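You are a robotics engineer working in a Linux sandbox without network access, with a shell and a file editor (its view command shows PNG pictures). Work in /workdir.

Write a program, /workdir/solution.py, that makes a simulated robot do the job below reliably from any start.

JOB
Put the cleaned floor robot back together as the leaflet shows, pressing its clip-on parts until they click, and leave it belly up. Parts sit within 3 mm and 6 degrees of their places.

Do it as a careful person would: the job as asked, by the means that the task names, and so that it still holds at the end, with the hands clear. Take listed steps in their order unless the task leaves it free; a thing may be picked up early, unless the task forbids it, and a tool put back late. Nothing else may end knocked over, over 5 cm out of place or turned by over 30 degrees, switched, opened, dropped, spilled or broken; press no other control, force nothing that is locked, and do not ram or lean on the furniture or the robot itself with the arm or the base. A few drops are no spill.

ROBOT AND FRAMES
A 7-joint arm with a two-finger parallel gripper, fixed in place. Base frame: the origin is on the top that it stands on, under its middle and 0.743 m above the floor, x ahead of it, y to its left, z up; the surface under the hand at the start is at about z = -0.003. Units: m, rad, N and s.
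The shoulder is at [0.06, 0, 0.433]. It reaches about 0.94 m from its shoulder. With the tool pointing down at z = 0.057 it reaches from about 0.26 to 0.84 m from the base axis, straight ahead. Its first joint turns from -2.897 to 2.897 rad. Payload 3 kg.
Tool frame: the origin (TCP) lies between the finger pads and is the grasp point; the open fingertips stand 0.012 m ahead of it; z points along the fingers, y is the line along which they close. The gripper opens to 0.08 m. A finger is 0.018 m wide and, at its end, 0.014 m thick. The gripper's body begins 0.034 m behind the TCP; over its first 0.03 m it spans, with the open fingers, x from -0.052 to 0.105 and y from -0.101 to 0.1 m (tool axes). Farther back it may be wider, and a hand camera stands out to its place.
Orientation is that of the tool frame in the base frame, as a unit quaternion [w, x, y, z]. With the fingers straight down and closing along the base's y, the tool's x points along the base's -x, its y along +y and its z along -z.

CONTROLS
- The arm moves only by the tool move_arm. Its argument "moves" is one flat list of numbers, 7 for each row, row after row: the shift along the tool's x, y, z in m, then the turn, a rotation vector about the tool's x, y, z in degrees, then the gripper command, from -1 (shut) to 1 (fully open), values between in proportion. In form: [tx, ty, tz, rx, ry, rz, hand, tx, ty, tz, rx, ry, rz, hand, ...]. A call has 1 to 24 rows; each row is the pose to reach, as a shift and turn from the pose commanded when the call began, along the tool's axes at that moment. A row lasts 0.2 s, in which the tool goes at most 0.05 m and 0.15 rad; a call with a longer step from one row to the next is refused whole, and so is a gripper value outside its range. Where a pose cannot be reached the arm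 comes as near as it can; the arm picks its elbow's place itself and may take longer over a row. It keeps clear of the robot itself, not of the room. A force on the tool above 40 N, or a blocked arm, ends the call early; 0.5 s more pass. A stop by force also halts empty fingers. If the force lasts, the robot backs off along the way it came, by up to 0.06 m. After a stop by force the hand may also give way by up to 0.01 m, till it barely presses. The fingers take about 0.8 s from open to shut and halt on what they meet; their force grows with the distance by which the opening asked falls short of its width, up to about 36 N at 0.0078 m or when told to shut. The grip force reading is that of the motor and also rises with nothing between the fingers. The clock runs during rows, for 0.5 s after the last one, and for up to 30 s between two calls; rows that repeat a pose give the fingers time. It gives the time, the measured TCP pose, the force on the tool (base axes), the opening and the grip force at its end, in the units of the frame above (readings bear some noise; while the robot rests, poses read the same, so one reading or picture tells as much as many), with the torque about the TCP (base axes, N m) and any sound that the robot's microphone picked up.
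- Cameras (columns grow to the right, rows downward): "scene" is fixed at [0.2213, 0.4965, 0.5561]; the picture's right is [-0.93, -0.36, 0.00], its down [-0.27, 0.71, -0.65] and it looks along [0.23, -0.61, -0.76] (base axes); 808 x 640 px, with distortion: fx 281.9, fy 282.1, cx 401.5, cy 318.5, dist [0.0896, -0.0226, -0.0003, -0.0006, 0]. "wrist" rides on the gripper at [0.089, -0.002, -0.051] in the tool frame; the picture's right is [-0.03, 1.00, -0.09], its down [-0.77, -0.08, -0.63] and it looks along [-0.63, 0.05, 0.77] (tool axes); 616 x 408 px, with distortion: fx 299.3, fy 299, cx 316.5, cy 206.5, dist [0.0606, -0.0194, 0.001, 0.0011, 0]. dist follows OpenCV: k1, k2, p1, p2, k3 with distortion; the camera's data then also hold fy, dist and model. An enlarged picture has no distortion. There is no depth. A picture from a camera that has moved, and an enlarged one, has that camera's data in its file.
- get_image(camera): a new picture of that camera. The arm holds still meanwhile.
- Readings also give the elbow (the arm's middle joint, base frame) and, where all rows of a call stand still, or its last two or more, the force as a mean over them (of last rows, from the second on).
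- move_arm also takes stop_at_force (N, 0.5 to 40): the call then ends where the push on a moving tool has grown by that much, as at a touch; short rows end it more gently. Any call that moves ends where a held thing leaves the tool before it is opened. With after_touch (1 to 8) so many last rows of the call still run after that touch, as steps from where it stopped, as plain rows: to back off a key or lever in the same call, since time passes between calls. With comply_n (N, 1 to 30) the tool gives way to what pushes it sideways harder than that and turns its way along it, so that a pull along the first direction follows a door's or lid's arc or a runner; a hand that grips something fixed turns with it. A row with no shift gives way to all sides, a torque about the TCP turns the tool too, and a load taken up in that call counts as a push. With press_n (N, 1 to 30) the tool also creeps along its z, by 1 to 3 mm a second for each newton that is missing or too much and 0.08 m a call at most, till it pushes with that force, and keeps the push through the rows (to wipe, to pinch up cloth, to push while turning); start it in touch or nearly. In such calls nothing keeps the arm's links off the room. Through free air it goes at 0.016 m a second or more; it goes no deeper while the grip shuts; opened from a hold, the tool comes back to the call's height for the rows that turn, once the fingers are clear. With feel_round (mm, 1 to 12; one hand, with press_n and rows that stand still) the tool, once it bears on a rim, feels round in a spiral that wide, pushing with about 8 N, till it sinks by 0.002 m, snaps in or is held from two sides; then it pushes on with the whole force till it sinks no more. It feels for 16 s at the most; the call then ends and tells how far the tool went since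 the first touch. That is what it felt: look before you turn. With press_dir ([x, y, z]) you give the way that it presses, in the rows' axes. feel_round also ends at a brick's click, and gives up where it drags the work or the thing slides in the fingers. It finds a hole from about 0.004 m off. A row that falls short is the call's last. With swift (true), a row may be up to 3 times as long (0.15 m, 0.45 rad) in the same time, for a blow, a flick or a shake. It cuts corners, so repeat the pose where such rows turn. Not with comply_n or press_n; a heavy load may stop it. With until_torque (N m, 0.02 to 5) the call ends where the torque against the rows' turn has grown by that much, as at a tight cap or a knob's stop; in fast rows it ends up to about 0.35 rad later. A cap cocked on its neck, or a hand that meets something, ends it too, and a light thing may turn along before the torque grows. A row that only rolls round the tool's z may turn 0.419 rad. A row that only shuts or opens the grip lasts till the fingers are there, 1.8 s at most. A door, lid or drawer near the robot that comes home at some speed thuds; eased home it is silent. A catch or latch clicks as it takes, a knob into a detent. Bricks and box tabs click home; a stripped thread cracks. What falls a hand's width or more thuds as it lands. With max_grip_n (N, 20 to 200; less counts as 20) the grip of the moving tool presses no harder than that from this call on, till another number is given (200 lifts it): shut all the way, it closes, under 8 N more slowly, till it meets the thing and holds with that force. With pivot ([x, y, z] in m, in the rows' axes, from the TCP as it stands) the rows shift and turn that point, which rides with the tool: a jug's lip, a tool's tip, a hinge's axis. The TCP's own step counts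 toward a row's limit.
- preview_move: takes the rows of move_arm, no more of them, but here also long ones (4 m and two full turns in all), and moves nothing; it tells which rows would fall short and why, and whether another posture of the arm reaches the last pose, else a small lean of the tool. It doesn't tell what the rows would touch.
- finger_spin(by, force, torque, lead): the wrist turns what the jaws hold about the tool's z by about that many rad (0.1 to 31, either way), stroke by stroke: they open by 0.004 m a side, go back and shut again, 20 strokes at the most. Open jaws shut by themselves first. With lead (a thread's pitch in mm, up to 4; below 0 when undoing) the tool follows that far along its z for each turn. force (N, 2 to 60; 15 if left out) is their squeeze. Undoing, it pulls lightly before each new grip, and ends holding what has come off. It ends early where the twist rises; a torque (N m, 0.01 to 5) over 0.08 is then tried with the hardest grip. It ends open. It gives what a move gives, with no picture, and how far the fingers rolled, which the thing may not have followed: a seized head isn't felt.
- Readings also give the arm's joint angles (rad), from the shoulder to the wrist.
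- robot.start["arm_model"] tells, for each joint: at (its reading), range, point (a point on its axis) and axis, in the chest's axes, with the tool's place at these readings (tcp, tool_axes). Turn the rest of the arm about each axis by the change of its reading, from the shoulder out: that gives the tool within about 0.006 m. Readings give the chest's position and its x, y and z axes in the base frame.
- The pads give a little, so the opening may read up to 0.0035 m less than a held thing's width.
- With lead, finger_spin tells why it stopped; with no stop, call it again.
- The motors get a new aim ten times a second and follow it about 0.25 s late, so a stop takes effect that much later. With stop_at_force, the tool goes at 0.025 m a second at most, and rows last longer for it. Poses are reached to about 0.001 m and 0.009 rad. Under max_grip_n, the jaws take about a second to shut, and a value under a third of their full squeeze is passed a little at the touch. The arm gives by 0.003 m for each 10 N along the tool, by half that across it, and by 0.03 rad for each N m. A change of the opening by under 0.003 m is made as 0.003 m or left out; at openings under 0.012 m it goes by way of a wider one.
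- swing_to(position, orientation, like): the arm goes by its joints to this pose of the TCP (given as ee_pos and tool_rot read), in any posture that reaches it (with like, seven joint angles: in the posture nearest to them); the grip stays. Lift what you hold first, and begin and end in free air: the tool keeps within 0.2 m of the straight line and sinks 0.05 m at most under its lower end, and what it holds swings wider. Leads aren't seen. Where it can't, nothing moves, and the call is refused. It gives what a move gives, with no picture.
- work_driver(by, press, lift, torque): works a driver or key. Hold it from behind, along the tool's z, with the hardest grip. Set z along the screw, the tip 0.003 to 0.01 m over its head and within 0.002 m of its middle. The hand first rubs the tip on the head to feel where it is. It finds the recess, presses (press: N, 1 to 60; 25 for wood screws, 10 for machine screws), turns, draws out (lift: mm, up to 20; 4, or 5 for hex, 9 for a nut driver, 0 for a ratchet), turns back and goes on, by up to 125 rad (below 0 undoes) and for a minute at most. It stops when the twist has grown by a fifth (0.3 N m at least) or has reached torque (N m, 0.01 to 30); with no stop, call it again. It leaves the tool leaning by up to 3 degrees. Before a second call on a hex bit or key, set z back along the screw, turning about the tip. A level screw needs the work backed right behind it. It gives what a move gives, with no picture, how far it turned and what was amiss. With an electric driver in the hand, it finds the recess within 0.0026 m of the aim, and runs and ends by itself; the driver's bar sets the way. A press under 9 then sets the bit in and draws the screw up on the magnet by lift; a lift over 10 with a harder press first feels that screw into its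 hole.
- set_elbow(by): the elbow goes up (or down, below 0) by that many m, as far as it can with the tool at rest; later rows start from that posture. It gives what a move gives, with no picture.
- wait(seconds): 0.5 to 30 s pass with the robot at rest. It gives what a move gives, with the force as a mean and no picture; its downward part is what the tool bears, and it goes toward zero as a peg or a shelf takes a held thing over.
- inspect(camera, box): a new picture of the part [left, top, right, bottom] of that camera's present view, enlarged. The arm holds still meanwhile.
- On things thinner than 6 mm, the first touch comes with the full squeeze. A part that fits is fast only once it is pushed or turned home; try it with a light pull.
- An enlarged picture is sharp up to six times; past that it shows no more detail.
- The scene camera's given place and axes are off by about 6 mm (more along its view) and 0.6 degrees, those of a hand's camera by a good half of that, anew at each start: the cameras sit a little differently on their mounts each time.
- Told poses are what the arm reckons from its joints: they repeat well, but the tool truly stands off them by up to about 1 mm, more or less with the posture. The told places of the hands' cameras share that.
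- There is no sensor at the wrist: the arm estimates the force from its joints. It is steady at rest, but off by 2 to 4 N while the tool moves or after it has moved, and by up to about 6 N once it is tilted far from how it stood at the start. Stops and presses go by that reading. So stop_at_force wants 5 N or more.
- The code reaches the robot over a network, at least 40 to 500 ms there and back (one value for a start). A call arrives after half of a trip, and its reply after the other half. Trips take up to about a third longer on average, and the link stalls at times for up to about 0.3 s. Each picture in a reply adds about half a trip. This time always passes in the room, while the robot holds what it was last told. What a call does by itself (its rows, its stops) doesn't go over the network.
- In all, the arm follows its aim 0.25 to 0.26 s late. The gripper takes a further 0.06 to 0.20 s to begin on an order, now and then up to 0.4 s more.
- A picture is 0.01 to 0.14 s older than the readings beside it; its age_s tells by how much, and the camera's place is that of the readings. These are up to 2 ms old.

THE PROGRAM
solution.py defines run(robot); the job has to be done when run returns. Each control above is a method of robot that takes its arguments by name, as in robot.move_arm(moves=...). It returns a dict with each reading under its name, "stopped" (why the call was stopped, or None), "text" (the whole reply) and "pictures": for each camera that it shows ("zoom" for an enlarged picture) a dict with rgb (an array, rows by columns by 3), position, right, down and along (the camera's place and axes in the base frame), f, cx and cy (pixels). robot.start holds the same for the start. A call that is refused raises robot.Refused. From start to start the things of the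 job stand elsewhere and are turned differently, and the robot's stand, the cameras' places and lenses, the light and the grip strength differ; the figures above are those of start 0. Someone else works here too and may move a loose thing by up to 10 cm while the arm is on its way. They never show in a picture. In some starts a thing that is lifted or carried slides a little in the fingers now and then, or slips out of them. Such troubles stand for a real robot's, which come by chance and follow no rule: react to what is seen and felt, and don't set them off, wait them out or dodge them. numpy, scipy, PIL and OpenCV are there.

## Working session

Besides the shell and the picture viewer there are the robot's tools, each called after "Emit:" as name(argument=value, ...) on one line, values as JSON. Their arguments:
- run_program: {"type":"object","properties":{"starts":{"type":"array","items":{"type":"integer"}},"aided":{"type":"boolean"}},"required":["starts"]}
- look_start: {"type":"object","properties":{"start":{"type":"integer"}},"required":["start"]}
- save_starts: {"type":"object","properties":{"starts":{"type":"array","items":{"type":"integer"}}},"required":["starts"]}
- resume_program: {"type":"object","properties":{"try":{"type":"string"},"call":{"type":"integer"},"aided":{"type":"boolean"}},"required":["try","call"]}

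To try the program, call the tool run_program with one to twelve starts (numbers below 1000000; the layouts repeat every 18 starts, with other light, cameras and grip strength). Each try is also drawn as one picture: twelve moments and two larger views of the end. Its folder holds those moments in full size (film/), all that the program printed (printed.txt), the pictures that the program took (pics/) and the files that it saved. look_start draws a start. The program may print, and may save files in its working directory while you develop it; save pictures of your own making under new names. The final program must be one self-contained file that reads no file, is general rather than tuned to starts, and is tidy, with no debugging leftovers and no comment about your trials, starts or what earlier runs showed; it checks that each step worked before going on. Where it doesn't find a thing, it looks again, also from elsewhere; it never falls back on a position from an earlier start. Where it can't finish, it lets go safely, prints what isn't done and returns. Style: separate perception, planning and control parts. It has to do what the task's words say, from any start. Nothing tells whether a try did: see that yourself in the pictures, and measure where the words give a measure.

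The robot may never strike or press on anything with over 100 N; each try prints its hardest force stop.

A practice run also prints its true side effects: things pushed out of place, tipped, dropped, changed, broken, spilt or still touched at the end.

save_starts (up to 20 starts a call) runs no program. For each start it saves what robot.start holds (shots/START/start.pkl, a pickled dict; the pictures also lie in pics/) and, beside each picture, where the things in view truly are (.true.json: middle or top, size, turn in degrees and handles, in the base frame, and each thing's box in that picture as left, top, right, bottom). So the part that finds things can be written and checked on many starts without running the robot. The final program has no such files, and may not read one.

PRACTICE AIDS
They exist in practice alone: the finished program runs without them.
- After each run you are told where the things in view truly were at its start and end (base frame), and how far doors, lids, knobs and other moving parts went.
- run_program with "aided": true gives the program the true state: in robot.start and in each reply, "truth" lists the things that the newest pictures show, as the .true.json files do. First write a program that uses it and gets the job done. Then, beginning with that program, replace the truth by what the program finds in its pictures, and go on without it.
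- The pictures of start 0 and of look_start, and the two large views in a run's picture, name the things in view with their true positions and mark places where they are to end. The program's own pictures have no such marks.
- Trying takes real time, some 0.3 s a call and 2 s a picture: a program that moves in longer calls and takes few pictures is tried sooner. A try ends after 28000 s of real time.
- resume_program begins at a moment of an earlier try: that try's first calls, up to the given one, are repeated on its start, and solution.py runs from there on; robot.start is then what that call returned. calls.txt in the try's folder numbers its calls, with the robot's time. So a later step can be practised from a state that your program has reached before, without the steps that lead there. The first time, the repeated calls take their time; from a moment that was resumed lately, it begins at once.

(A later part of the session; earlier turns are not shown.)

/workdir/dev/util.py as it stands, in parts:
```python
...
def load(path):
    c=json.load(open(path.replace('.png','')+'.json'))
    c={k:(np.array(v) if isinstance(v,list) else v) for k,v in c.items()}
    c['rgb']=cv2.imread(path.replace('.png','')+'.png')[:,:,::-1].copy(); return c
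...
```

```bash
cd /workdir && cat src/f_control.py src/g_job.py dev/aid.py dev/aided.py dev/devlog.py dev/x2.py
```

```text
# ======================================================================================
# Control: the arm and its camera
# ======================================================================================

class Trouble(Exception):
    """A step did not work out."""


class Arm:
    """Moves the tool. `goal` is the pose last commanded, `pose` the one last measured."""
    ROW_TURN = 0.14

    def __init__(self, robot):
        self.robot, self.clicks = robot, 0
        self._read(robot.start)
        self.goal, self.opening = self.pose, self.width

    def _read(self, reply):
        w, x, y, z = reply["tool_rot"]
        self.pose = frame(reply["ee_pos"], Rotation.from_quat((x, y, z, w)).as_matrix())
        self.joints, self.force = np.array(reply["joint angles"]), np.array(reply["contact_force"])
        self.width, self.stopped = reply["width"], reply["stopped"]
        self.clicks += any(sound in str(reply.get("heard")) for sound in ("snap", "click"))

    def swing(self, stance):
        """Goes to a stance by the joints. Returns False if the robot refuses to."""
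        x, y, z, w = Rotation.from_matrix(stance.pose[:3, :3]).as_quat().tolist()
        try:
            self._read(self.robot.swing_to(position=stance.pose[:3, 3].tolist(), orientation=[w, x, y, z],
                                           like=stance.joints.tolist()))
        except self.robot.Refused:
            return False
        self.goal = self.pose if self.stopped else stance.pose
        if self.stopped:
            raise Trouble(f"a swing was stopped ({self.stopped})")
        return True

    def follow(self, poses, **options):
        """Runs through poses, one row each. Returns whether it got to the end."""
        hand = float(np.clip(2 * self.opening / FULL_OPENING - 1, -1, 1))
        for first in range(0, len(poses), 24):
            batch = poses[first:first + 24]
            steps = [inverse(self.goal) @ pose for pose in batch]
            rows = [[*step[:3, 3], *np.degrees(rotation_vector(step[:3, :3])), hand] for step in steps]
            self._read(self.robot.move_arm(moves=np.ravel(rows).tolist(), **options))
            gave_way = self.stopped or "press_n" in options
            self.goal = self.pose if gave_way else batch[-1]
            if self.stopped:
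                return False
        return True

    def move(self, target, step=0.03, **options):
        """Goes straight to a pose, by rows of at most `step`."""
        change = inverse(self.goal) @ target
        shift, turn = change[:3, 3], rotation_vector(change[:3, :3])
        count = int(max(np.linalg.norm(shift) / step, np.linalg.norm(turn) / self.ROW_TURN)) + 1
        shares = np.arange(1, count + 1) / count
        return self.follow([self.goal @ frame(shift * share, rotation(turn * share)) for share in shares], **options)

    def set_jaws(self, opening, **options):
        if opening != self.opening:
            self.opening = opening
            self.follow([self.goal] * 2, **options)

    def press(self, force, rows, **options):
        return self.follow([self.goal] * rows, press_n=force, **options)


class Camera:
    """Takes undistorted, enlarged pictures with the camera on the hand."""

    def __init__(self, robot, arm):
        self.robot, self.arm = robot, arm
        self.lens = robot.start["pictures"]["wrist"]
        self.size = np.array(self.lens["rgb"].shape[1::-1])
        self.in_tool = inverse(arm.pose) @ told_pose(self.lens)
        self.mount = np.eye(4)

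    def shoot(self, box):
        picture = self.robot.inspect(camera="wrist", box=[int(edge) for edge in box])["pictures"]["zoom"]
        hand = [Solid(self.arm.pose @ solid.pose, solid.half + MM) for solid in fingers(self.arm.width) + PALM[:2]]
        return View(picture, self.mount, hand)

    def tool_pose(self, view):
        """Where the tool was when a picture was taken."""
        return view.told @ inverse(self.in_tool)

    def pixels(self, points):
        """Where points lie in the camera's own, distorted picture."""
        local = transform(inverse(self.arm.pose @ self.in_tool @ self.mount), points)
        flat = np.clip(local[:, :2] / np.maximum(local[:, 2:], 0.01), -1.3, 1.3)
        square, lens = (flat ** 2).sum(1, keepdims=True), self.lens
        bulge = 1 + lens["dist"][0] * square + lens["dist"][1] * square ** 2
        return flat * bulge * lens["f"] + (lens["cx"], lens["cy"])

    def picture_of(self, points, margin=15, widest=450):
        """Views that between them cover these points, as far as the camera sees them."""
        pixels = self.pixels(points)
        low = np.clip(pixels.min(0) - margin, 0, self.size - 60)
        high = np.clip(pixels.max(0) + margin, low + 60, self.size)
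        columns, rows = (np.linspace(a, b, int((b - a) / widest) + 2) for a, b in zip(low, high))
        return [self.shoot((left, top, right, bottom))
                for top, bottom in zip(rows, rows[1:]) for left, right in zip(columns, columns[1:])]


# ======================================================================================
# The job
# ======================================================================================

IN_JAWS = (0.002, 0.0005, 0.0015, 0.01, 0.05, 0.015)
BODY_AT_REST = (0.001, 0.001, 0.0007, 0.003, 0.003, 0.005)


class Job:
    def __init__(self, robot):
        self.world, self.arm = World(), Arm(robot)
        self.camera = Camera(robot, self.arm)
        self.planner = Planner(robot.start, self.world, self.camera.in_tool)
        self.load = self.held = None

    def travel(self, stance):
        """Takes the hand, and the part in it, through free air to a stance."""
        if stance is None:
            raise Trouble("a pose is out of reach")
        load = self.load and skin(self.world.solids_of(self.load.kind.shape, self.held), 0.012)
        route = self.planner.route(self.arm.joints, stance, self.arm.width, load, self.load)
        if route is None:
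            raise Trouble("there is no clear way")
        while route:
            if self.arm.swing(route[0]):
                route.pop(0)
            elif np.abs(route[0].joints - self.arm.joints).max() > 0.15:
                log("refused", self.arm.joints, route[0].joints)  # DEV
                route.insert(0, self.planner.stance_at((self.arm.joints + route[0].joints) / 2))
            else:
                raise Trouble("the arm refuses the way")

    def calibrate(self):
        """Fits the body, the kit's scale and the camera's mount to views from far and near."""
        world, planner, views = self.world, self.planner, []
        deck = world.in_body(0, 0, DECK)
        edge = transform(world.body, BODY.samples[::10, :3] * world.scale)
        azimuth = planner.kinematics.to_polar(frame(deck[:3, 3], DOWN))[1]
        for aside, turn, slant, away in ((0, 0, 0, 0.46), (0.12, 0, 0, 0.3), (-0.12, 0, 0, 0.3), (0, -1.5, 0.4, 0.19),
                                         (0, 0, 0.2, 0.19), (0, 1.5, 0.4, 0.19), (0, 3, 0.6, 0.19)):
            target = transform(deck, [(aside, 0, 0)])
            self.travel(next(planner.viewpoints(target, away, azimuth + turn, (slant, 0.2, 0)), None))
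            views += self.camera.picture_of(edge, widest=330)
        fit = fit_shape(BODY, views, world.body, world.scale, FLAT, (8, 5, 3, 2, 1.2, 0.8),
                        scale_slack=0.03, calibrate=True)
        world.body, world.scale = fit.pose, fit.scale
        log("calibrated", fit.support, fit.scale, self.camera.mount, fit.pose)  # DEV

    def measure(self, part, views, reaches):
        screens = [] if part.seat else self.world.solids(part)
        level = frame(part.pose[:3, 3], yaw=yaw_of(part.pose))
        if not part.seat:
            level[2, 3] = self.world.body[2, 3]
        level = fit_shape(part.kind.shape, views, level, self.world.scale, FLAT, (8, 5, 3), screens).pose
        fit = max((fit_shape(part.kind.shape, views, pose, self.world.scale, FREE, widths, screens)
                   for pose, widths in ((part.pose, reaches), (level, (2, 1.2, 0.8)))), key=lambda fit: fit.support)
        log("measure", part.kind.name, fit.support, fit.in_sight, inverse(part.pose) @ fit.pose, show=fit)  # DEV
        part.pose = fit.pose

    def pick(self, part):
        world, planner, arm, shape = self.world, self.planner, self.arm, part.kind.shape
        self.travel(next(planner.viewpoints(world.corners_of(shape, part.pose)), None))
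        arm.set_jaws(FULL_OPENING)
        views = self.camera.picture_of(world.corners_of(shape, part.pose), 25)
        self.measure(part, views, (8, 5, 3, 1.5, 0.8))
        grasp = planner.choose_grasp(part, lambda g: not g.seats or planner.choose_seat(part, g))
        if grasp is None:
            raise Trouble("no grasp reaches it")
        log("grasp", grasp.cost, grasp.seats, grasp.width, grasp.opening)  # DEV
        pose = part.pose @ grasp.pose
        self.travel(planner.stance(backed_off(pose, planner.APPROACH), pose))
        views += self.camera.picture_of(world.corners_of(shape, part.pose))
        self.measure(part, views, (3, 1.5, 0.8))
        pose = part.pose @ grasp.pose
        arm.set_jaws(grasp.opening)
        if not arm.move(pose, 0.005, stop_at_force=10):
            raise Trouble("the fingers met something")
        arm.set_jaws(0.0)
        log("gripped", arm.width, grasp.width, arm.force)  # DEV
        self.load, self.held = part, shifted(inverse(grasp.pose), (inverse(arm.pose) @ pose)[:3, 3] * (1, 0, 1))
        arm.move(shifted(pose, 0.03 * EZ), 0.01)
        views = self.camera.picture_of(world.corners_of(shape, arm.pose @ self.held))
        tool = self.camera.tool_pose(views[-1])
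        fit = fit_shape(shape, views, tool @ self.held, world.scale, IN_JAWS, (3, 2, 1, 0.6), pivot=tool)
        log("lifted", fit.support, fit.in_sight, inverse(tool) @ fit.pose @ inverse(self.held), show=fit)  # DEV
        self.held = inverse(tool) @ fit.pose
        return grasp

    def sight(self, part, seat):
        """Measures the held part and the body in the same pictures."""
        world, shape = self.world, part.kind.shape
        views = self.camera.picture_of(np.vstack([world.corners_of(shape, self.arm.pose @ self.held),
                                                  world.corners_of(shape, world.in_body(*seat[:2], DECK, seat[2]))]), 90)
        tool = self.camera.tool_pose(views[-1])
        fit = fit_shape(shape, views, tool @ self.held, world.scale, IN_JAWS, (1.5, 1, 0.6), pivot=tool)
        log("in hand", fit.support, fit.in_sight, inverse(tool) @ fit.pose @ inverse(self.held), show=fit)  # DEV
        part.pose, self.held = fit.pose, inverse(tool) @ fit.pose
        screens = [solid for other in world.parts for solid in world.solids_of(other.kind.shape, other.pose)]
        fit = fit_shape(BODY, views, world.body, world.scale, BODY_AT_REST, (3, 1.5, 0.8), screens,
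                        pivot=world.in_body(*seat[:2], DECK))
        log("body", fit.support, fit.in_sight, inverse(world.body) @ fit.pose, show=fit)  # DEV
        world.body = fit.pose

    def height(self):
        """How high the held part's underside is in the body, in the models' mm."""
        return (inverse(self.world.body) @ self.arm.pose @ self.held)[2, 3] / self.world.scale / MM

    def insert(self, part, grasp):
        world, arm, kind = self.world, self.arm, part.kind
        seat = self.planner.choose_seat(part, grasp)

        def tool_at(height):
            return world.in_body(*seat[:2], height, seat[2]) @ inverse(self.held)

        self.travel(self.planner.stance(tool_at(kind.entry + HOVER), tool_at(grasp.deepest)))
        self.sight(part, seat)
        arm.move(tool_at(kind.entry + 3), 0.01)
        log("hover", self.height(), arm.force, inverse(arm.goal) @ arm.pose)  # DEV
        arm.move(tool_at(max(kind.entry - 2.5, grasp.deepest)), 0.001)
        log("entered", self.height(), arm.force, inverse(arm.goal) @ arm.pose)  # DEV
        if self.height() > kind.entry - 1.4 and grasp.deepest < kind.entry - 4:
            arm.press(10, 5, feel_round=3)
            log("felt", self.height(), arm.force, inverse(tool_at(self.height())) @ arm.pose)  # DEV
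        if self.height() > grasp.deepest + 3:
            arm.move(shifted(arm.goal, EZ * (grasp.deepest - self.height()) * MM * world.scale), 0.002, stop_at_force=12)
            log("lowered", self.height(), arm.force, inverse(tool_at(self.height())) @ arm.pose)  # DEV
        if grasp.deepest < kind.home + 1:
            arm.press(28, 10)
            log("pressed", self.height(), arm.force, inverse(tool_at(self.height())) @ arm.pose)  # DEV
            arm.press(3, 5)
            log("eased", self.height(), arm.force, inverse(tool_at(self.height())) @ arm.pose)  # DEV
        part.pose, part.seat = world.in_body(*seat[:2], self.height() if grasp.deepest < kind.home + 1 else kind.home, seat[2]), seat
        self.load = None
        arm.set_jaws(arm.width + 0.006)
        arm.move(shifted(arm.goal, EZ * 0.04), 0.01)
        log("left", arm.force, arm.width, arm.clicks)  # DEV
        self.measure(part, self.camera.picture_of(world.corners_of(kind.shape, part.pose), 40), (4, 2, 1))
        log("SEATED", inverse(world.in_body(*seat[:2], 0, seat[2])) @ part.pose)  # DEV

    def run(self):
        if not self.world.parts:
            self.survey()
            self.calibrate()
        for kind in LEAFLET_ORDER:
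            for part in [part for part in self.world.parts if part.kind is kind and not part.seat]:
                checkpoint(self)  # DEV
                self.insert(part, self.pick(part))


def run(robot):
    Job(robot).run()
KINDS = {k.name: k for k in LEAFLET_ORDER}
HEIGHT = {"battery pack":38,"battery cover":15,"brush roller":32,"axle clip":18,"brush guard":23,"wheel module":66,"dust box":46,"mesh screen":18,"pleated filter":17,"mop plate":16,"side brush":16,"ball caster":32.4}
def true_pose(t, s):
    k = KINDS[t['name']]; yaw = np.radians(t['yaw']) + (np.pi/2 if k in (CLIP, WHEEL) else 0)
    return frame(t['centre'], yaw=yaw) @ frame(np.array([-8.7 if k is SIDE_BRUSH else 0, 0, -HEIGHT[k.name]/2])*MM*s)
def true_world(T, w=None):
    w = w or World(); b = T[0]; w.scale = b['size'][0]/.301
    w.body = frame((*b['centre'][:2], b['foot_top_z'][0]), yaw=np.radians(b['yaw']))
    w.parts = [Part(KINDS[t['name']], true_pose(t, w.scale)) for t in T if t['name'] in KINDS]
    return w
def _survey(self):
    w = true_world(self.arm.robot.start['truth'], self.world)
    w.clutter = [Solid(w.body @ frame((0, .3, .125), rotation(EX * -.52)), np.array([.3, .02, .16]))]
Job.survey = _survey
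# ---- development only ----
import time as _time, pickle as _pickle, os as _os, traceback as _tb
_LOG = open('log.txt', 'w'); _N = [0, 0.0, 0]; _T0 = _time.time()
def _fmt(v):
    if isinstance(v, np.ndarray) and v.shape == (4, 4):
        return '<%.1f %.1f %.1f|%.1f %.1f %.1f>' % (*v[:3, 3] * 1e3, *np.degrees(rotation_vector(v[:3, :3])))
    if isinstance(v, np.ndarray): return '[' + ' '.join('%.3g' % x for x in v.ravel()) + ']'
    if isinstance(v, (float, np.floating)): return '%.4g' % v if abs(v) >= 10 else '%.3g' % v
    return str(v)
def log(*a, show=None):
    tag = ''
    if show is not None and show.matches:
        _N[2] += 1; tag = ' #%d' % _N[2]; ims = []
        for m in show.matches:
            im = (255 * (m.view.rgb[:, :, ::-1] / 255.) ** .7).astype(np.uint8).copy()
            for p, k in zip(m.view.project(m.points)[0], m.pull(0, .3e-3)[1]):
                cv2.circle(im, tuple(int(v) for v in np.round(p * 16)), 18, (0, 255, 0) if k > .5 else (0, 0, 255), -1, cv2.LINE_AA, 4)
            ims.append(im)
        h = max(i.shape[0] for i in ims)
        cv2.imwrite('fit%03d.jpg' % _N[2], np.hstack([np.pad(i, ((0, h - i.shape[0]), (0, 4), (0, 0))) for i in ims[-4:]]), [cv2.IMWRITE_JPEG_QUALITY, 80])
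    print('%d %.0f:' % (_N[0], _N[1]), *map(_fmt, a), tag, file=_LOG, flush=True)
class _Spy:
    def __init__(s, r): s.r = r; s.start = r.start; s.Refused = r.Refused; s.truth = r.start.get('truth')
    def __getattr__(s, n):
        def call(**k):
            _N[0] += 1; rep = getattr(s.r, n)(**k); _N[1] = rep.get('time_s', _N[1]); s.truth = rep.get('truth', s.truth); s.last = rep
            known = ('time_s', 'ee_pos', 'tool_rot', 'contact_force', 'moment', 'width', 'grasp_force', 'joint', 'elbow', 'chest', 'truth')
            extra = [l for l in rep['text'].split('\n') if not l.startswith(known)]
            if extra and n != 'inspect': log('  >', ' | '.join(extra)[:260])
            return rep
        return call
def checkpoint(job):
    w = job.world
    st = dict(body=w.body, scale=w.scale, parts=[(p.kind.name, p.pose, p.seat) for p in w.parts], clutter=[(s.pose, s.half, s.cylinder) for s in w.clutter],
              mount=job.camera.mount, in_tool=job.camera.in_tool, goal=job.arm.goal, opening=job.arm.opening, start=job.arm.robot.start, n=_N[0])
    _pickle.dump(st, open('ck%d.pkl' % _N[0], 'wb')); log('---- checkpoint')
def _resume(robot, path):
    st = _pickle.load(open(path, 'rb')); now = robot.start; robot.start = st['start']; job = Job(robot); job.arm._read(now); _N[0] = st['n']
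    w = job.world; w.body, w.scale = st['body'], st['scale']; K = {k.name: k for k in LEAFLET_ORDER}
    w.parts = [Part(K[n], p, s) for n, p, s in st['parts']]; w.clutter = [Solid(*c) for c in st['clutter']]
    job.camera.mount[:] = st['mount']; job.arm.goal, job.arm.opening = st['goal'], st['opening']
    job.run()
_run = run
def run(robot):
    try: _resume(_Spy(robot), RESUME) if RESUME else _run(_Spy(robot))
    except Exception: log(' | '.join(l.strip() for l in _tb.format_exc().splitlines() if l.startswith('  File') or not l.startswith(' ')).replace('File "solution.py", line',''))
    log('real time', _time.time() - _T0, 'cpu', _time.process_time())
def _r(self):
    world, planner, arm, cam = self.world, self.planner, self.arm, self.camera
    out = []
    def tiles(tag, rows=(0, 330)):
        for l, r in ((0, 330), (286, 616)):
            v = cam.shoot((l, rows[0], r, rows[1])); out.append((tag, arm.robot.last['pictures']['zoom'], arm.pose, arm.robot.truth))
    world.body = frame((2, 0, 0))
    arm.move(shifted(arm.goal, EZ * .08), .045)
    self.travel(next(planner.viewpoints(np.array([[.48, 0, 0]]), .62, 0, (0,))))
    tiles('over')
    true_world(arm.robot.start['truth'], world); parts, world.parts = world.parts, []
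    yaw = yaw_of(world.body)
    for x in (-340, 340):
        t = world.in_body(x, 0, 0)[:3, 3]
        self.travel(next(planner.viewpoints(t[None], .55, None, (0, .25, .5))))
        tiles('side')
    t = world.in_body(0, 280, 120)[:3, 3]
    self.travel(next(planner.viewpoints(t[None], .5, yaw + np.pi / 2, (.5, .25, 0))))
    tiles('leaf')
    _pickle.dump((out, arm.robot.start), open('survey.pkl', 'wb'))
Job.run = _r
```

```bash
cd /workdir && cat dev/util.py dev/meas.py dev/truth.py && python3 - <<'E'
import pickle,numpy as np,cv2
rows=[]
for s in (18,19,21):
    out,start=pickle.load(open(f'runs/018_start{s}/survey.pkl','rb'))
    ims=[o[1]['rgb'] for o in out]
    print([i.shape for i in ims],[o[1]['f'] for o in out][:2])
    ims=[cv2.resize(np.asarray(i),(250,250),interpolation=cv2.INTER_AREA) for i in ims]
    rows.append(np.hstack(ims))
cv2.imwrite('v.png',np.vstack(rows)[:,:,::-1])
E
```

```text
import numpy as np, cv2, json, pickle
def load(path):
    c=json.load(open(path.replace('.png','')+'.json'))
    c={k:(np.array(v) if isinstance(v,list) else v) for k,v in c.items()}
    c['rgb']=cv2.imread(path.replace('.png','')+'.png')[:,:,::-1].copy(); return c
def ray(c,uv):
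    uv=np.array(uv,float).reshape(-1,1,2)
    K=np.array([[c['f'],0,c['cx']],[0,c.get('fy',c['f']),c['cy']],[0,0,1]])
    n=cv2.undistortPoints(uv,K,np.array(c.get('dist',np.zeros(5)),float)).reshape(-1,2)
    return n[:,:1]*c['right']+n[:,1:]*c['down']+c['along']
def onz(c,uv,z):
    d=ray(c,uv); return c['position']+d*((z-c['position'][2])/d[:,2:])
def proj(c,P):
    P=np.array(P,float).reshape(-1,3)-c['position']
    q=np.c_[P@c['right'],P@c['down'],P@c['along']]
    K=np.array([[c['f'],0,c['cx']],[0,c.get('fy',c['f']),c['cy']],[0,0,1]])
    return cv2.projectPoints(q,np.zeros(3),np.zeros(3),K,np.array(c.get('dist',np.zeros(5)),float))[0].reshape(-1,2)
def tri(obs):
    A=np.zeros((3,3));b=np.zeros(3)
    for c,uv in obs:
        d=ray(c,uv)[0];d/=np.linalg.norm(d);M=np.eye(3)-np.outer(d,d);A+=M;b+=M@c['position']
    return np.linalg.solve(A,b)
def montage(files,cols,out,gamma=1.0,scale=1):
    ims=[cv2.imread(f) if isinstance(f,str) else f for f in files]
    h=max(i.shape[0] for i in ims);w=max(i.shape[1] for i in ims)
    M=np.zeros((h*((len(ims)+cols-1)//cols),w*cols,3),np.uint8)
    for k,i in enumerate(ims):
        M[k//cols*h:k//cols*h+i.shape[0],k%cols*w:k%cols*w+i.shape[1]]=i
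    M=(255*(M/255.)**gamma).astype(np.uint8)
    if scale!=1: M=cv2.resize(M,None,fx=scale,fy=scale,interpolation=cv2.INTER_AREA if scale<1 else cv2.INTER_CUBIC)
    cv2.imwrite(out,M)
def ortho(cs,origin,ex,ey,w,h,res):
    "image with x right, y up, centred at origin"
    X,Y=np.meshgrid((np.arange(int(w/res))+.5)*res-w/2,h/2-(np.arange(int(h/res))+.5)*res)
    P=np.array(origin)+X[...,None]*np.array(ex)+Y[...,None]*np.array(ey)
    out=np.zeros(X.shape+(3,),np.uint8)
    for c in cs:
        Q=P-c['position'];z=Q@c['along'];u=(Q@c['right']/z*c['f']+c['cx']).astype('f4');v=(Q@c['down']/z*c['f']+c['cy']).astype('f4')
        m=(u>0)&(v>0)&(u<c['rgb'].shape[1]-1)&(v<c['rgb'].shape[0]-1)
        out[m]=cv2.remap(c['rgb'],u,v,cv2.INTER_CUBIC)[m]
    return out[:,:,::-1].copy()
def grid(im,res,step=0.01):
    h,w=im.shape[:2];o=im.copy()
    for k in range(-30,31):
        x=int(w/2+k*step/res);y=int(h/2-k*step/res)
        cv2.line(o,(x,0),(x,h),(0,0,255),1);cv2.line(o,(0,y),(w,y),(0,0,255),1)
    o=cv2.addWeighted(o,.25,im,.75,0)
    for k in range(-30,31):
        x=int(w/2+k*step/res);y=int(h/2-k*step/res)
        cv2.putText(o,str(round(k*step*1000)),(x-10,12),0,.35,(0,255,255),1);cv2.putText(o,str(round(k*step*1000)),(0,y+4),0,.35,(0,255,255),1)
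    return o
import sys,glob;sys.path.insert(0,'dev')
from util import *
for f in sorted(glob.glob('src/[a-z]_*.py')): exec(compile(open(f).read(),f,'exec'))
np.set_printoptions(precision=2,suppress=True,linewidth=200)
def draw(fit,spread=0.3e-3,up=1):
    out=[]
    for m in fit.matches:
        im=cv2.resize(m.view.rgb[:,:,::-1],None,fx=up,fy=up,interpolation=cv2.INTER_CUBIC); px,_=m.view.project(m.points); s=m.pull(0,spread)[1]
        for p,k,w in zip(px,s,m.weight):
            cv2.circle(im,tuple(int(v) for v in np.round(((p+.5)*up-.5)*16)),14,(0,255,0) if k>.5 else (0,0,255),-1,cv2.LINE_AA,4)
        out.append(im)
    return out
def edge_report(shape,fit,views,reach=1.5,minw=5):
    # per station translation refit, then per edge offsets
    G={}
    st={}
    for v in views: st.setdefault(tuple(np.round(v.told[:3,3]/.01)),[]).append(v)
    for vs in st.values():
        f=fit_shape(shape,vs,fit.pose,fit.scale,(3e-4,3e-4,1e-4,1e-4,1e-4,1e-4),(1,.8))
        print('  station shift',(f.pose[:3,3]-fit.pose[:3,3])*1e3,round(f.support,2))
        for v in vs:
            m=EdgeMatch(v,shape,f.pose,f.scale,reach*MM,())
            if not len(m.index): continue
            rows=shape.samples[m.index]; d=m.direction@f.pose[:3,:3]*f.scale
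            for g in np.unique(rows[:,17]):
                k=rows[:,17]==g; G.setdefault(int(g),[]).append((rows[k],d[k],m.offset[k],m.strength[k],m.weight[k]))
    for g in sorted(G):
        rows,d,off,S,w=[np.concatenate(x) for x in zip(*G[g])]
        al=shape.samples[shape.samples[:,17]==g]; c=al[:,:3].mean(0); circ=np.linalg.norm(al[:,3:6].mean(0))<.95
        J=np.c_[d,(d*unit(rows[:,:3]-c)).sum(1)] if circ else d
        x=np.zeros(J.shape[1])
        for sp in np.array([.6,.6,.5,.4,.3,.3,.2,.2,.2])*reach/1.5*MM:
            gap=off-(J@x)[:,None];v=S*np.exp(-.5*(gap/sp)**2);t=v.sum(1);r=(v*gap).sum(1)/(t+1e-9);u=t/(t+.15)*w
            x+=np.linalg.solve((J.T*u)@J+np.eye(len(x))*.01*u.sum()+1e-9*np.eye(len(x)),(J.T*u)@r-.01*u.sum()*x)
        if w.sum()>minw and abs(x).max()>2.5e-4: print('circ' if circ else 'line',(c*1e3).round(1),'r%.1f'%(np.linalg.norm(al[0,:3]-c)*1e3) if circ else 'xyz'[np.argmax(abs(al[0,3:6]))],x*1e3,'sup %.2f'%(u.sum()/w.sum()))
import json,glob,numpy as np
def things(s):
    out=[]
    for k in (s%18,s%18+18):
        for f in sorted(glob.glob(f'/workdir/shots/{k}/pics/*.true.json')):
            for t in json.load(open(f))['things']:
                if 'centre' in t and not any(t['name']==o['name'] and np.linalg.norm(np.subtract(t['centre'],o['centre']))<.03 for o in out): out.append(t)
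    return out
[(411, 616, 3), (411, 616, 3), (411, 616, 3), (411, 616, 3), (411, 616, 3), (411, 616, 3), (411, 616, 3), (411, 616, 3)] [356.4, 356.6]
[(411, 616, 3), (411, 616, 3), (411, 616, 3), (411, 616, 3), (411, 616, 3), (411, 616, 3), (411, 616, 3), (411, 616, 3)] [350.4, 350.4]
[(411, 616, 3), (411, 616, 3), (411, 616, 3), (411, 616, 3), (411, 616, 3), (411, 616, 3), (411, 616, 3), (411, 616, 3)] [365.5, 365.6]
```

Emit:
run_program(starts=[27,28,29,30,31,32,33,34,35], aided=true)

```text
start 27: the program ran to its end; ended at 12 s after 14 calls; force stops 0; side effects: none; picture: runs/019_start27/film.png
truly, at the start (base frame, m): floor robot body middle [0.375, -0.304, 0.04], turned -180.0 degrees; battery pack middle [0.138, -0.204, 0.022], turned 18.0 degrees; brush roller middle [0.713, -0.298, 0.019], turned -175.0 degrees; dust box middle [0.846, -0.195, 0.022], turned -108.0 degrees; mesh screen middle [0.163, -0.388, 0.012], turned 8.0 degrees; pleated filter middle [0.025, -0.402, 0.012], turned 8.0 degrees; battery cover middle [0.099, -0.287, 0.011], turned -166.0 degrees; brush guard middle [0.744, -0.414, 0.015], turned -13.0 degrees; axle clip middle [0.633, -0.03, 0.005], turned 63.0 degrees; wheel module middle [0.578, -0.253, 0.035], turned -7.0 degrees; side brush middle [0.608, -0.149, 0.011], turned 22.0 degrees; axle clip middle [0.696, -0.168, 0.012], turned 172.0 degrees; wheel module middle [0.199, -0.308, 0.035], turned 10.0 degrees; side brush middle [-0.046, -0.264, 0.011], turned 139.0 degrees; ball caster middle [0.632, -0.221, 0.019], turned 171.0 degrees; mop plate middle [0.038, -0.455, 0.011], turned -172.0 degrees
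truly, at the end (base frame, m): floor robot body middle [0.375, -0.304, 0.04], turned -180.0 degrees; battery pack middle [0.138, -0.204, 0.022], turned 18.0 degrees; brush roller middle [0.713, -0.298, 0.019], turned -175.0 degrees; dust box middle [0.846, -0.195, 0.022], turned -108.0 degrees; mesh screen middle [0.163, -0.388, 0.012], turned 8.0 degrees; pleated filter middle [0.025, -0.402, 0.012], turned 8.0 degrees; battery cover middle [0.099, -0.287, 0.011], turned -166.0 degrees; brush guard middle [0.744, -0.414, 0.015], turned -13.0 degrees; axle clip middle [0.633, -0.03, 0.005], turned 63.0 degrees; wheel module middle [0.578, -0.253, 0.035], turned -7.0 degrees; side brush middle [0.608, -0.149, 0.011], turned 22.0 degrees; axle clip middle [0.696, -0.168, 0.012], turned 172.0 degrees; wheel module middle [0.199, -0.308, 0.035], turned 10.0 degrees; side brush middle [-0.046, -0.264, 0.011], turned 139.0 degrees; ball caster middle [0.632, -0.221, 0.019], turned 171.0 degrees; mop plate middle [0.038, -0.455, 0.011], turned -172.0 degrees

start 28: the program ran to its end; ended at 14 s after 14 calls; force stops 0; side effects: none; picture: runs/019_start28/film.png
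truly, at the start (base frame, m): floor robot body middle [0.343, 0.214, 0.039], turned -79.0 degrees; battery pack middle [0.244, -0.005, 0.02], turned 90.0 degrees; brush roller middle [0.334, 0.585, 0.017], turned -87.0 degrees; dust box middle [0.175, 0.647, 0.024], turned 173.0 degrees; mesh screen middle [0.429, -0.018, 0.01], turned 98.0 degrees; pleated filter middle [0.403, -0.209, 0.009], turned -40.0 degrees; battery cover middle [0.22, -0.208, 0.008], turned 63.0 degrees; brush guard middle [0.48, 0.609, 0.012], turned -90.0 degrees; axle clip middle [0.23, 0.515, 0.01], turned 31.0 degrees; wheel module middle [0.312, 0.427, 0.034], turned 113.0 degrees; side brush middle [0.168, 0.442, 0.009], turned -63.0 degrees; axle clip middle [0.047, 0.463, 0.002], turned 27.0 degrees; wheel module middle [0.346, 0.01, 0.034], turned 97.0 degrees; side brush middle [0.362, -0.094, 0.009], turned 27.0 degrees; ball caster middle [0.271, 0.576, 0.017], turned 7.0 degrees; mop plate middle [0.507, -0.074, 0.009], turned 106.0 degrees
truly, at the end (base frame, m): floor robot body middle [0.343, 0.214, 0.039], turned -79.0 degrees; battery pack middle [0.244, -0.005, 0.02], turned 90.0 degrees; brush roller middle [0.334, 0.585, 0.017], turned -87.0 degrees; dust box middle [0.175, 0.647, 0.024], turned 173.0 degrees; mesh screen middle [0.429, -0.018, 0.01], turned 98.0 degrees; pleated filter middle [0.403, -0.209, 0.009], turned -40.0 degrees; battery cover middle [0.22, -0.208, 0.008], turned 63.0 degrees; brush guard middle [0.48, 0.609, 0.012], turned -90.0 degrees; axle clip middle [0.23, 0.515, 0.01], turned 31.0 degrees; wheel module middle [0.312, 0.427, 0.034], turned 113.0 degrees; side brush middle [0.168, 0.442, 0.009], turned -63.0 degrees; axle clip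 middle [0.047, 0.463, 0.002], turned 27.0 degrees; wheel module middle [0.346, 0.01, 0.034], turned 97.0 degrees; side brush middle [0.362, -0.094, 0.009], turned 27.0 degrees; ball caster middle [0.271, 0.576, 0.017], turned 7.0 degrees; mop plate middle [0.507, -0.074, 0.009], turned 106.0 degrees

start 29: the program ran to its end; ended at 21 s after 14 calls; force stops 0; side effects: none; picture: runs/019_start29/film.png
truly, at the start (base frame, m): floor robot body middle [0.374, 0.09, 0.04], turned -88.0 degrees; battery pack middle [0.243, -0.143, 0.021], turned 104.0 degrees; brush roller middle [0.408, 0.406, 0.018], turned -92.0 degrees; dust box middle [0.245, 0.472, 0.025], turned -140.0 degrees; mesh screen middle [0.44, -0.165, 0.011], turned 72.0 degrees; pleated filter middle [0.366, -0.336, 0.01], turned -147.0 degrees; battery cover middle [0.199, -0.352, 0.009], turned 21.0 degrees; brush guard middle [0.511, 0.425, 0.013], turned 79.0 degrees; axle clip middle [0.154, 0.321, 0.003], turned -91.0 degrees; wheel module middle [0.354, 0.282, 0.034], turned 99.0 degrees; side brush middle [0.239, 0.337, 0.01], turned 64.0 degrees; axle clip middle [0.355, 0.541, 0.003], turned 111.0 degrees; wheel module middle [0.347, -0.125, 0.034], turned 85.0 degrees; side brush middle [0.335, -0.194, 0.01], turned 159.0 degrees; ball caster middle [0.259, 0.409, 0.018], turned -134.0 degrees; mop plate middle [0.499, -0.264, 0.01], turned 88.0 degrees
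truly, at the end (base frame, m): floor robot body middle [0.374, 0.09, 0.04], turned -88.0 degrees; battery pack middle [0.243, -0.143, 0.021], turned 104.0 degrees; brush roller middle [0.408, 0.406, 0.018], turned -92.0 degrees; dust box middle [0.245, 0.472, 0.025], turned -140.0 degrees; mesh screen middle [0.44, -0.165, 0.011], turned 72.0 degrees; pleated filter middle [0.366, -0.336, 0.01], turned -147.0 degrees; battery cover middle [0.199, -0.352, 0.009], turned 21.0 degrees; brush guard middle [0.511, 0.425, 0.013], turned 79.0 degrees; axle clip middle [0.154, 0.321, 0.003], turned -91.0 degrees; wheel module middle [0.354, 0.282, 0.034], turned 99.0 degrees; side brush middle [0.239, 0.337, 0.01], turned 64.0 degrees; axle clip middle [0.355, 0.541, 0.003], turned 111.0 degrees; wheel module middle [0.347, -0.125, 0.034], turned 85.0 degrees; side brush middle [0.335, -0.194, 0.01], turned 159.0 degrees; ball caster middle [0.259, 0.409, 0.018], turned -134.0 degrees; mop plate middle [0.499, -0.264, 0.01], turned 88.0 degrees

start 30: the program ran to its end; ended at 14 s after 14 calls; force stops 0; side effects: none; picture: runs/019_start30/film.png
truly, at the start (base frame, m): floor robot body middle [0.47, 0.052, 0.044], turned -125.0 degrees; battery pack middle [0.182, -0.138, 0.025], turned 70.0 degrees; brush roller middle [0.681, 0.297, 0.022], turned -126.0 degrees; dust box middle [0.643, 0.47, 0.029], turned -91.0 degrees; mesh screen middle [0.382, -0.192, 0.015], turned 37.0 degrees; pleated filter middle [0.295, -0.302, 0.015], turned -127.0 degrees; battery cover middle [0.172, -0.262, 0.014], turned -45.0 degrees; brush guard middle [0.814, 0.213, 0.017], turned -163.0 degrees; axle clip middle [0.583, 0.323, 0.015], turned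 14.0 degrees; wheel module middle [0.559, 0.219, 0.039], turned 61.0 degrees; side brush middle [0.482, 0.333, 0.014], turned 43.0 degrees; axle clip middle [0.563, 0.385, 0.015], turned 169.0 degrees; wheel module middle [0.32, -0.091, 0.039], turned 29.0 degrees; ball caster middle [0.494, 0.397, 0.022], turned 10.0 degrees; mop plate middle [0.392, -0.294, 0.014], turned 48.0 degrees; service mat middle [0.457, 0.046, 0.005], turned -126.0 degrees
truly, at the end (base frame, m): floor robot body middle [0.47, 0.052, 0.044], turned -125.0 degrees; battery pack middle [0.182, -0.138, 0.025], turned 70.0 degrees; brush roller middle [0.681, 0.297, 0.022], turned -126.0 degrees; dust box middle [0.643, 0.47, 0.029], turned -91.0 degrees; mesh screen middle [0.382, -0.192, 0.015], turned 37.0 degrees; pleated filter middle [0.295, -0.302, 0.015], turned -127.0 degrees; battery cover middle [0.172, -0.262, 0.014], turned -45.0 degrees; brush guard middle [0.814, 0.213, 0.017], turned -163.0 degrees; axle clip middle [0.583, 0.323, 0.015], turned 14.0 degrees; wheel module middle [0.559, 0.219, 0.039], turned 61.0 degrees; side brush middle [0.482, 0.333, 0.014], turned 43.0 degrees; axle clip middle [0.563, 0.385, 0.015], turned 169.0 degrees; wheel module middle [0.32, -0.091, 0.039], turned 29.0 degrees; ball caster middle [0.494, 0.397, 0.022], turned 10.0 degrees; mop plate middle [0.392, -0.294, 0.014], turned 48.0 degrees

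start 31: the program ran to its end; ended at 15 s after 14 calls; force stops 0; side effects: none; picture: runs/019_start31/film.png
truly, at the start (base frame, m): floor robot body middle [0.361, 0.072, 0.039], turned -80.0 degrees; battery pack middle [0.251, -0.222, 0.021], turned -180.0 degrees; brush roller middle [0.374, 0.386, 0.019], turned -89.0 degrees; dust box middle [0.207, 0.404, 0.025], turned -67.0 degrees; mesh screen middle [0.426, -0.141, 0.012], turned -119.0 degrees; pleated filter middle [0.363, -0.337, 0.012], turned -98.0 degrees; battery cover middle [0.237, -0.344, 0.011], turned 69.0 degrees; brush guard middle [0.498, 0.401, 0.015], turned 6.0 degrees; axle clip middle [0.291, 0.395, 0.012], turned 101.0 degrees; wheel module middle [0.341, 0.27, 0.034], turned -111.0 degrees; side brush middle [0.194, 0.282, 0.011], turned -164.0 degrees; axle clip middle [0.034, 0.356, 0.005], turned -6.0 degrees; wheel module middle [0.356, -0.121, 0.034], turned 105.0 degrees; side brush middle [0.342, -0.205, 0.011], turned 7.0 degrees; ball caster middle [0.244, 0.536, 0.012], turned -97.0 degrees; mop plate middle [0.5, -0.276, 0.011], turned -66.0 degrees
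truly, at the end (base frame, m): floor robot body middle [0.361, 0.072, 0.039], turned -80.0 degrees; battery pack middle [0.251, -0.222, 0.021], turned -180.0 degrees; brush roller middle [0.374, 0.386, 0.019], turned -89.0 degrees; dust box middle [0.207, 0.404, 0.025], turned -67.0 degrees; mesh screen middle [0.426, -0.141, 0.012], turned -119.0 degrees; pleated filter middle [0.363, -0.337, 0.012], turned -98.0 degrees; battery cover middle [0.237, -0.344, 0.011], turned 69.0 degrees; brush guard middle [0.498, 0.401, 0.015], turned 6.0 degrees; axle clip middle [0.291, 0.395, 0.012], turned 101.0 degrees; wheel module middle [0.341, 0.27, 0.034], turned -111.0 degrees; side brush middle [0.194, 0.282, 0.011], turned -164.0 degrees; axle clip middle [0.034, 0.356, 0.005], turned -6.0 degrees; wheel module middle [0.356, -0.121, 0.034], turned 105.0 degrees; side brush middle [0.342, -0.205, 0.011], turned 7.0 degrees; ball caster middle [0.244, 0.536, 0.012], turned -97.0 degrees; mop plate middle [0.5, -0.276, 0.011], turned -66.0 degrees

start 32: the program ran to its end; ended at 17 s after 14 calls; force stops 0; side effects: none; picture: runs/019_start32/film.png
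truly, at the start (base frame, m): floor robot body middle [0.461, 0.012, 0.04], turned -135.0 degrees; battery pack middle [0.213, -0.072, 0.021], turned 58.0 degrees; brush roller middle [0.757, 0.338, 0.018], turned 128.0 degrees; dust box middle [0.619, 0.383, 0.025], turned 50.0 degrees; mesh screen middle [0.366, -0.203, 0.012], turned 53.0 degrees; pleated filter middle [0.2, -0.329, 0.011], turned -161.0 degrees; battery cover middle [0.07, -0.212, 0.01], turned -126.0 degrees; brush guard middle [0.851, 0.18, 0.014], turned -167.0 degrees; axle clip middle [0.705, 0.458, 0.004], turned 71.0 degrees; wheel module middle [0.596, 0.177, 0.035], turned -94.0 degrees; side brush middle [0.53, 0.296, 0.011], turned 26.0 degrees; axle clip middle [0.682, 0.315, 0.012], turned -63.0 degrees; wheel module middle [0.32, -0.117, 0.035], turned 65.0 degrees; side brush middle [0.285, -0.177, 0.011], turned 20.0 degrees; ball caster middle [0.641, 0.287, 0.019], turned -102.0 degrees; mop plate middle [0.332, -0.355, 0.011], turned -137.0 degrees
truly, at the end (base frame, m): floor robot body middle [0.461, 0.012, 0.04], turned -135.0 degrees; battery pack middle [0.213, -0.072, 0.021], turned 58.0 degrees; brush roller middle [0.757, 0.338, 0.018], turned 128.0 degrees; dust box middle [0.619, 0.383, 0.025], turned 50.0 degrees; mesh screen middle [0.366, -0.203, 0.012], turned 53.0 degrees; pleated filter middle [0.2, -0.329, 0.011], turned -161.0 degrees; battery cover middle [0.07, -0.212, 0.01], turned -126.0 degrees; brush guard middle [0.851, 0.18, 0.014], turned -167.0 degrees; axle clip middle [0.705, 0.458, 0.004], turned 71.0 degrees; wheel module middle [0.596, 0.177, 0.035], turned -94.0 degrees; side brush middle [0.53, 0.296, 0.011], turned 26.0 degrees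; axle clip middle [0.682, 0.315, 0.012], turned -63.0 degrees; wheel module middle [0.32, -0.117, 0.035], turned 65.0 degrees; side brush middle [0.285, -0.177, 0.011], turned 20.0 degrees; ball caster middle [0.641, 0.287, 0.019], turned -102.0 degrees; mop plate middle [0.332, -0.355, 0.011], turned -137.0 degrees

start 33: the program ran to its end; ended at 17 s after 15 calls; force stops 0; side effects: none; picture: runs/019_start33/film.png
truly, at the start (base frame, m): floor robot body middle [0.344, 0.298, 0.039], turned -92.0 degrees; battery pack middle [0.202, 0.072, 0.02], turned 1.0 degrees; brush roller middle [0.408, 0.613, 0.016], turned 148.0 degrees; dust box middle [0.222, 0.767, 0.022], turned -135.0 degrees; mesh screen middle [0.404, 0.056, 0.01], turned 91.0 degrees; pleated filter middle [0.348, -0.177, 0.006], turned -153.0 degrees; battery cover middle [0.219, -0.136, 0.008], turned -50.0 degrees; brush guard middle [0.512, 0.688, 0.012], turned 74.0 degrees; axle clip middle [0.214, 0.653, 0.01], turned -151.0 degrees; wheel module middle [0.335, 0.501, 0.033], turned 132.0 degrees; side brush middle [0.061, 0.529, 0.001], turned -26.0 degrees; axle clip middle [0.308, 0.726, 0.01], turned -54.0 degrees; wheel module middle [0.328, 0.103, 0.033], turned -98.0 degrees; side brush middle [0.332, 0.018, 0.009], turned 177.0 degrees; ball caster middle [0.316, 0.625, 0.017], turned -14.0 degrees; mop plate middle [0.486, -0.092, 0.009], turned 20.0 degrees
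truly, at the end (base frame, m): floor robot body middle [0.344, 0.298, 0.039], turned -92.0 degrees; battery pack middle [0.202, 0.072, 0.02], turned 1.0 degrees; brush roller middle [0.408, 0.613, 0.016], turned 148.0 degrees; dust box middle [0.222, 0.767, 0.022], turned -135.0 degrees; mesh screen middle [0.404, 0.056, 0.01], turned 91.0 degrees; pleated filter middle [0.348, -0.177, 0.006], turned -153.0 degrees; battery cover middle [0.219, -0.136, 0.008], turned -50.0 degrees; brush guard middle [0.512, 0.688, 0.012], turned 74.0 degrees; axle clip middle [0.214, 0.653, 0.01], turned -151.0 degrees; wheel module middle [0.335, 0.501, 0.033], turned 132.0 degrees; side brush middle [0.061, 0.529, 0.001], turned -26.0 degrees; axle clip middle [0.308, 0.726, 0.01], turned -54.0 degrees; wheel module middle [0.328, 0.103, 0.033], turned -98.0 degrees; side brush middle [0.332, 0.018, 0.009], turned 177.0 degrees; ball caster middle [0.316, 0.625, 0.017], turned -14.0 degrees; mop plate middle [0.486, -0.092, 0.009], turned 20.0 degrees

start 34: the program ran to its end; ended at 20 s after 14 calls; force stops 0; side effects: none; picture: runs/019_start34/film.png
truly, at the start (base frame, m): floor robot body middle [0.361, 0.077, 0.039], turned -86.0 degrees; battery pack middle [0.259, -0.152, 0.021], turned 95.0 degrees; brush roller middle [0.411, 0.307, 0.019], turned -174.0 degrees; dust box middle [0.187, 0.455, 0.025], turned -65.0 degrees; mesh screen middle [0.445, -0.182, 0.012], turned 111.0 degrees; pleated filter middle [0.463, -0.384, 0.008], turned -157.0 degrees; battery cover middle [0.281, -0.361, 0.011], turned -85.0 degrees; brush guard middle [0.437, 0.445, 0.014], turned 141.0 degrees; axle clip middle [0.174, 0.352, 0.012], turned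 -152.0 degrees; wheel module middle [0.345, 0.248, 0.034], turned 86.0 degrees; side brush middle [0.262, 0.312, 0.011], turned -178.0 degrees; axle clip middle [0.264, 0.406, 0.012], turned 180.0 degrees; wheel module middle [0.38, -0.109, 0.034], turned 104.0 degrees; side brush middle [0.371, -0.255, 0.011], turned -123.0 degrees; ball caster middle [0.055, 0.284, 0.011], turned 108.0 degrees; mop plate middle [0.515, -0.224, 0.011], turned -91.0 degrees
truly, at the end (base frame, m): floor robot body middle [0.361, 0.077, 0.039], turned -86.0 degrees; battery pack middle [0.259, -0.152, 0.021], turned 95.0 degrees; brush roller middle [0.411, 0.307, 0.019], turned -174.0 degrees; dust box middle [0.187, 0.455, 0.025], turned -65.0 degrees; mesh screen middle [0.445, -0.182, 0.012], turned 111.0 degrees; pleated filter middle [0.463, -0.384, 0.008], turned -157.0 degrees; battery cover middle [0.281, -0.361, 0.011], turned -85.0 degrees; brush guard middle [0.437, 0.445, 0.014], turned 141.0 degrees; axle clip middle [0.174, 0.352, 0.012], turned -152.0 degrees; wheel module middle [0.345, 0.248, 0.034], turned 86.0 degrees; side brush middle [0.262, 0.312, 0.011], turned -178.0 degrees; axle clip middle [0.264, 0.406, 0.012], turned 180.0 degrees; wheel module middle [0.38, -0.109, 0.034], turned 104.0 degrees; side brush middle [0.371, -0.255, 0.011], turned -123.0 degrees; ball caster middle [0.055, 0.284, 0.011], turned 108.0 degrees; mop plate middle [0.515, -0.224, 0.011], turned -91.0 degrees

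start 35: the program ran to its end; ended at 15 s after 14 calls; force stops 0; side effects: none; picture: runs/019_start35/film.png
truly, at the start (base frame, m): floor robot body middle [0.474, 0.015, 0.041], turned -133.0 degrees; battery pack middle [0.111, -0.171, 0.022], turned 13.0 degrees; brush roller middle [0.729, 0.241, 0.019], turned -133.0 degrees; dust box middle [0.674, 0.411, 0.026], turned -56.0 degrees; mesh screen middle [0.377, -0.211, 0.012], turned -169.0 degrees; pleated filter middle [0.257, -0.309, 0.011], turned 68.0 degrees; battery cover middle [0.094, -0.266, 0.009], turned -28.0 degrees; brush guard middle [0.782, 0.197, 0.014], turned 45.0 degrees; axle clip middle [0.605, 0.401, 0.012], turned 110.0 degrees; wheel module middle [0.616, 0.172, 0.036], turned -157.0 degrees; side brush middle [0.571, 0.298, 0.011], turned -83.0 degrees; axle clip middle [0.452, 0.324, 0.004], turned 170.0 degrees; wheel module middle [0.343, -0.124, 0.036], turned -125.0 degrees; side brush middle [0.239, -0.181, 0.011], turned 48.0 degrees; ball caster middle [0.545, 0.381, 0.015], turned 123.0 degrees; mop plate middle [0.337, -0.329, 0.011], turned -132.0 degrees
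truly, at the end (base frame, m): floor robot body middle [0.474, 0.015, 0.041], turned -133.0 degrees; battery pack middle [0.111, -0.171, 0.022], turned 13.0 degrees; brush roller middle [0.729, 0.241, 0.019], turned -133.0 degrees; dust box middle [0.674, 0.411, 0.026], turned -56.0 degrees; mesh screen middle [0.377, -0.211, 0.012], turned -169.0 degrees; pleated filter middle [0.257, -0.309, 0.011], turned 68.0 degrees; battery cover middle [0.094, -0.266, 0.009], turned -28.0 degrees; brush guard middle [0.782, 0.197, 0.014], turned 45.0 degrees; axle clip middle [0.605, 0.401, 0.012], turned 110.0 degrees; wheel module middle [0.616, 0.172, 0.036], turned -157.0 degrees; side brush middle [0.571, 0.298, 0.011], turned -83.0 degrees; axle clip middle [0.452, 0.324, 0.004], turned 170.0 degrees; wheel module middle [0.343, -0.124, 0.036], turned -125.0 degrees; side brush middle [0.239, -0.181, 0.011], turned 48.0 degrees; ball caster middle [0.545, 0.381, 0.015], turned 123.0 degrees; mop plate middle [0.337, -0.329, 0.011], turned -132.0 degrees
```

```bash
cd /workdir && python3 - <<'E'
import pickle,numpy as np,cv2,glob
out,start=pickle.load(open(f'runs/018_start18/survey.pkl','rb'))
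ims=[np.asarray(o[1]['rgb']) for o in out]
M=np.vstack([np.hstack(ims[i:i+2]) for i in range(0,8,2)])
cv2.imwrite('v.png',M[:,:,::-1])
E
```

```text
(no output)
```

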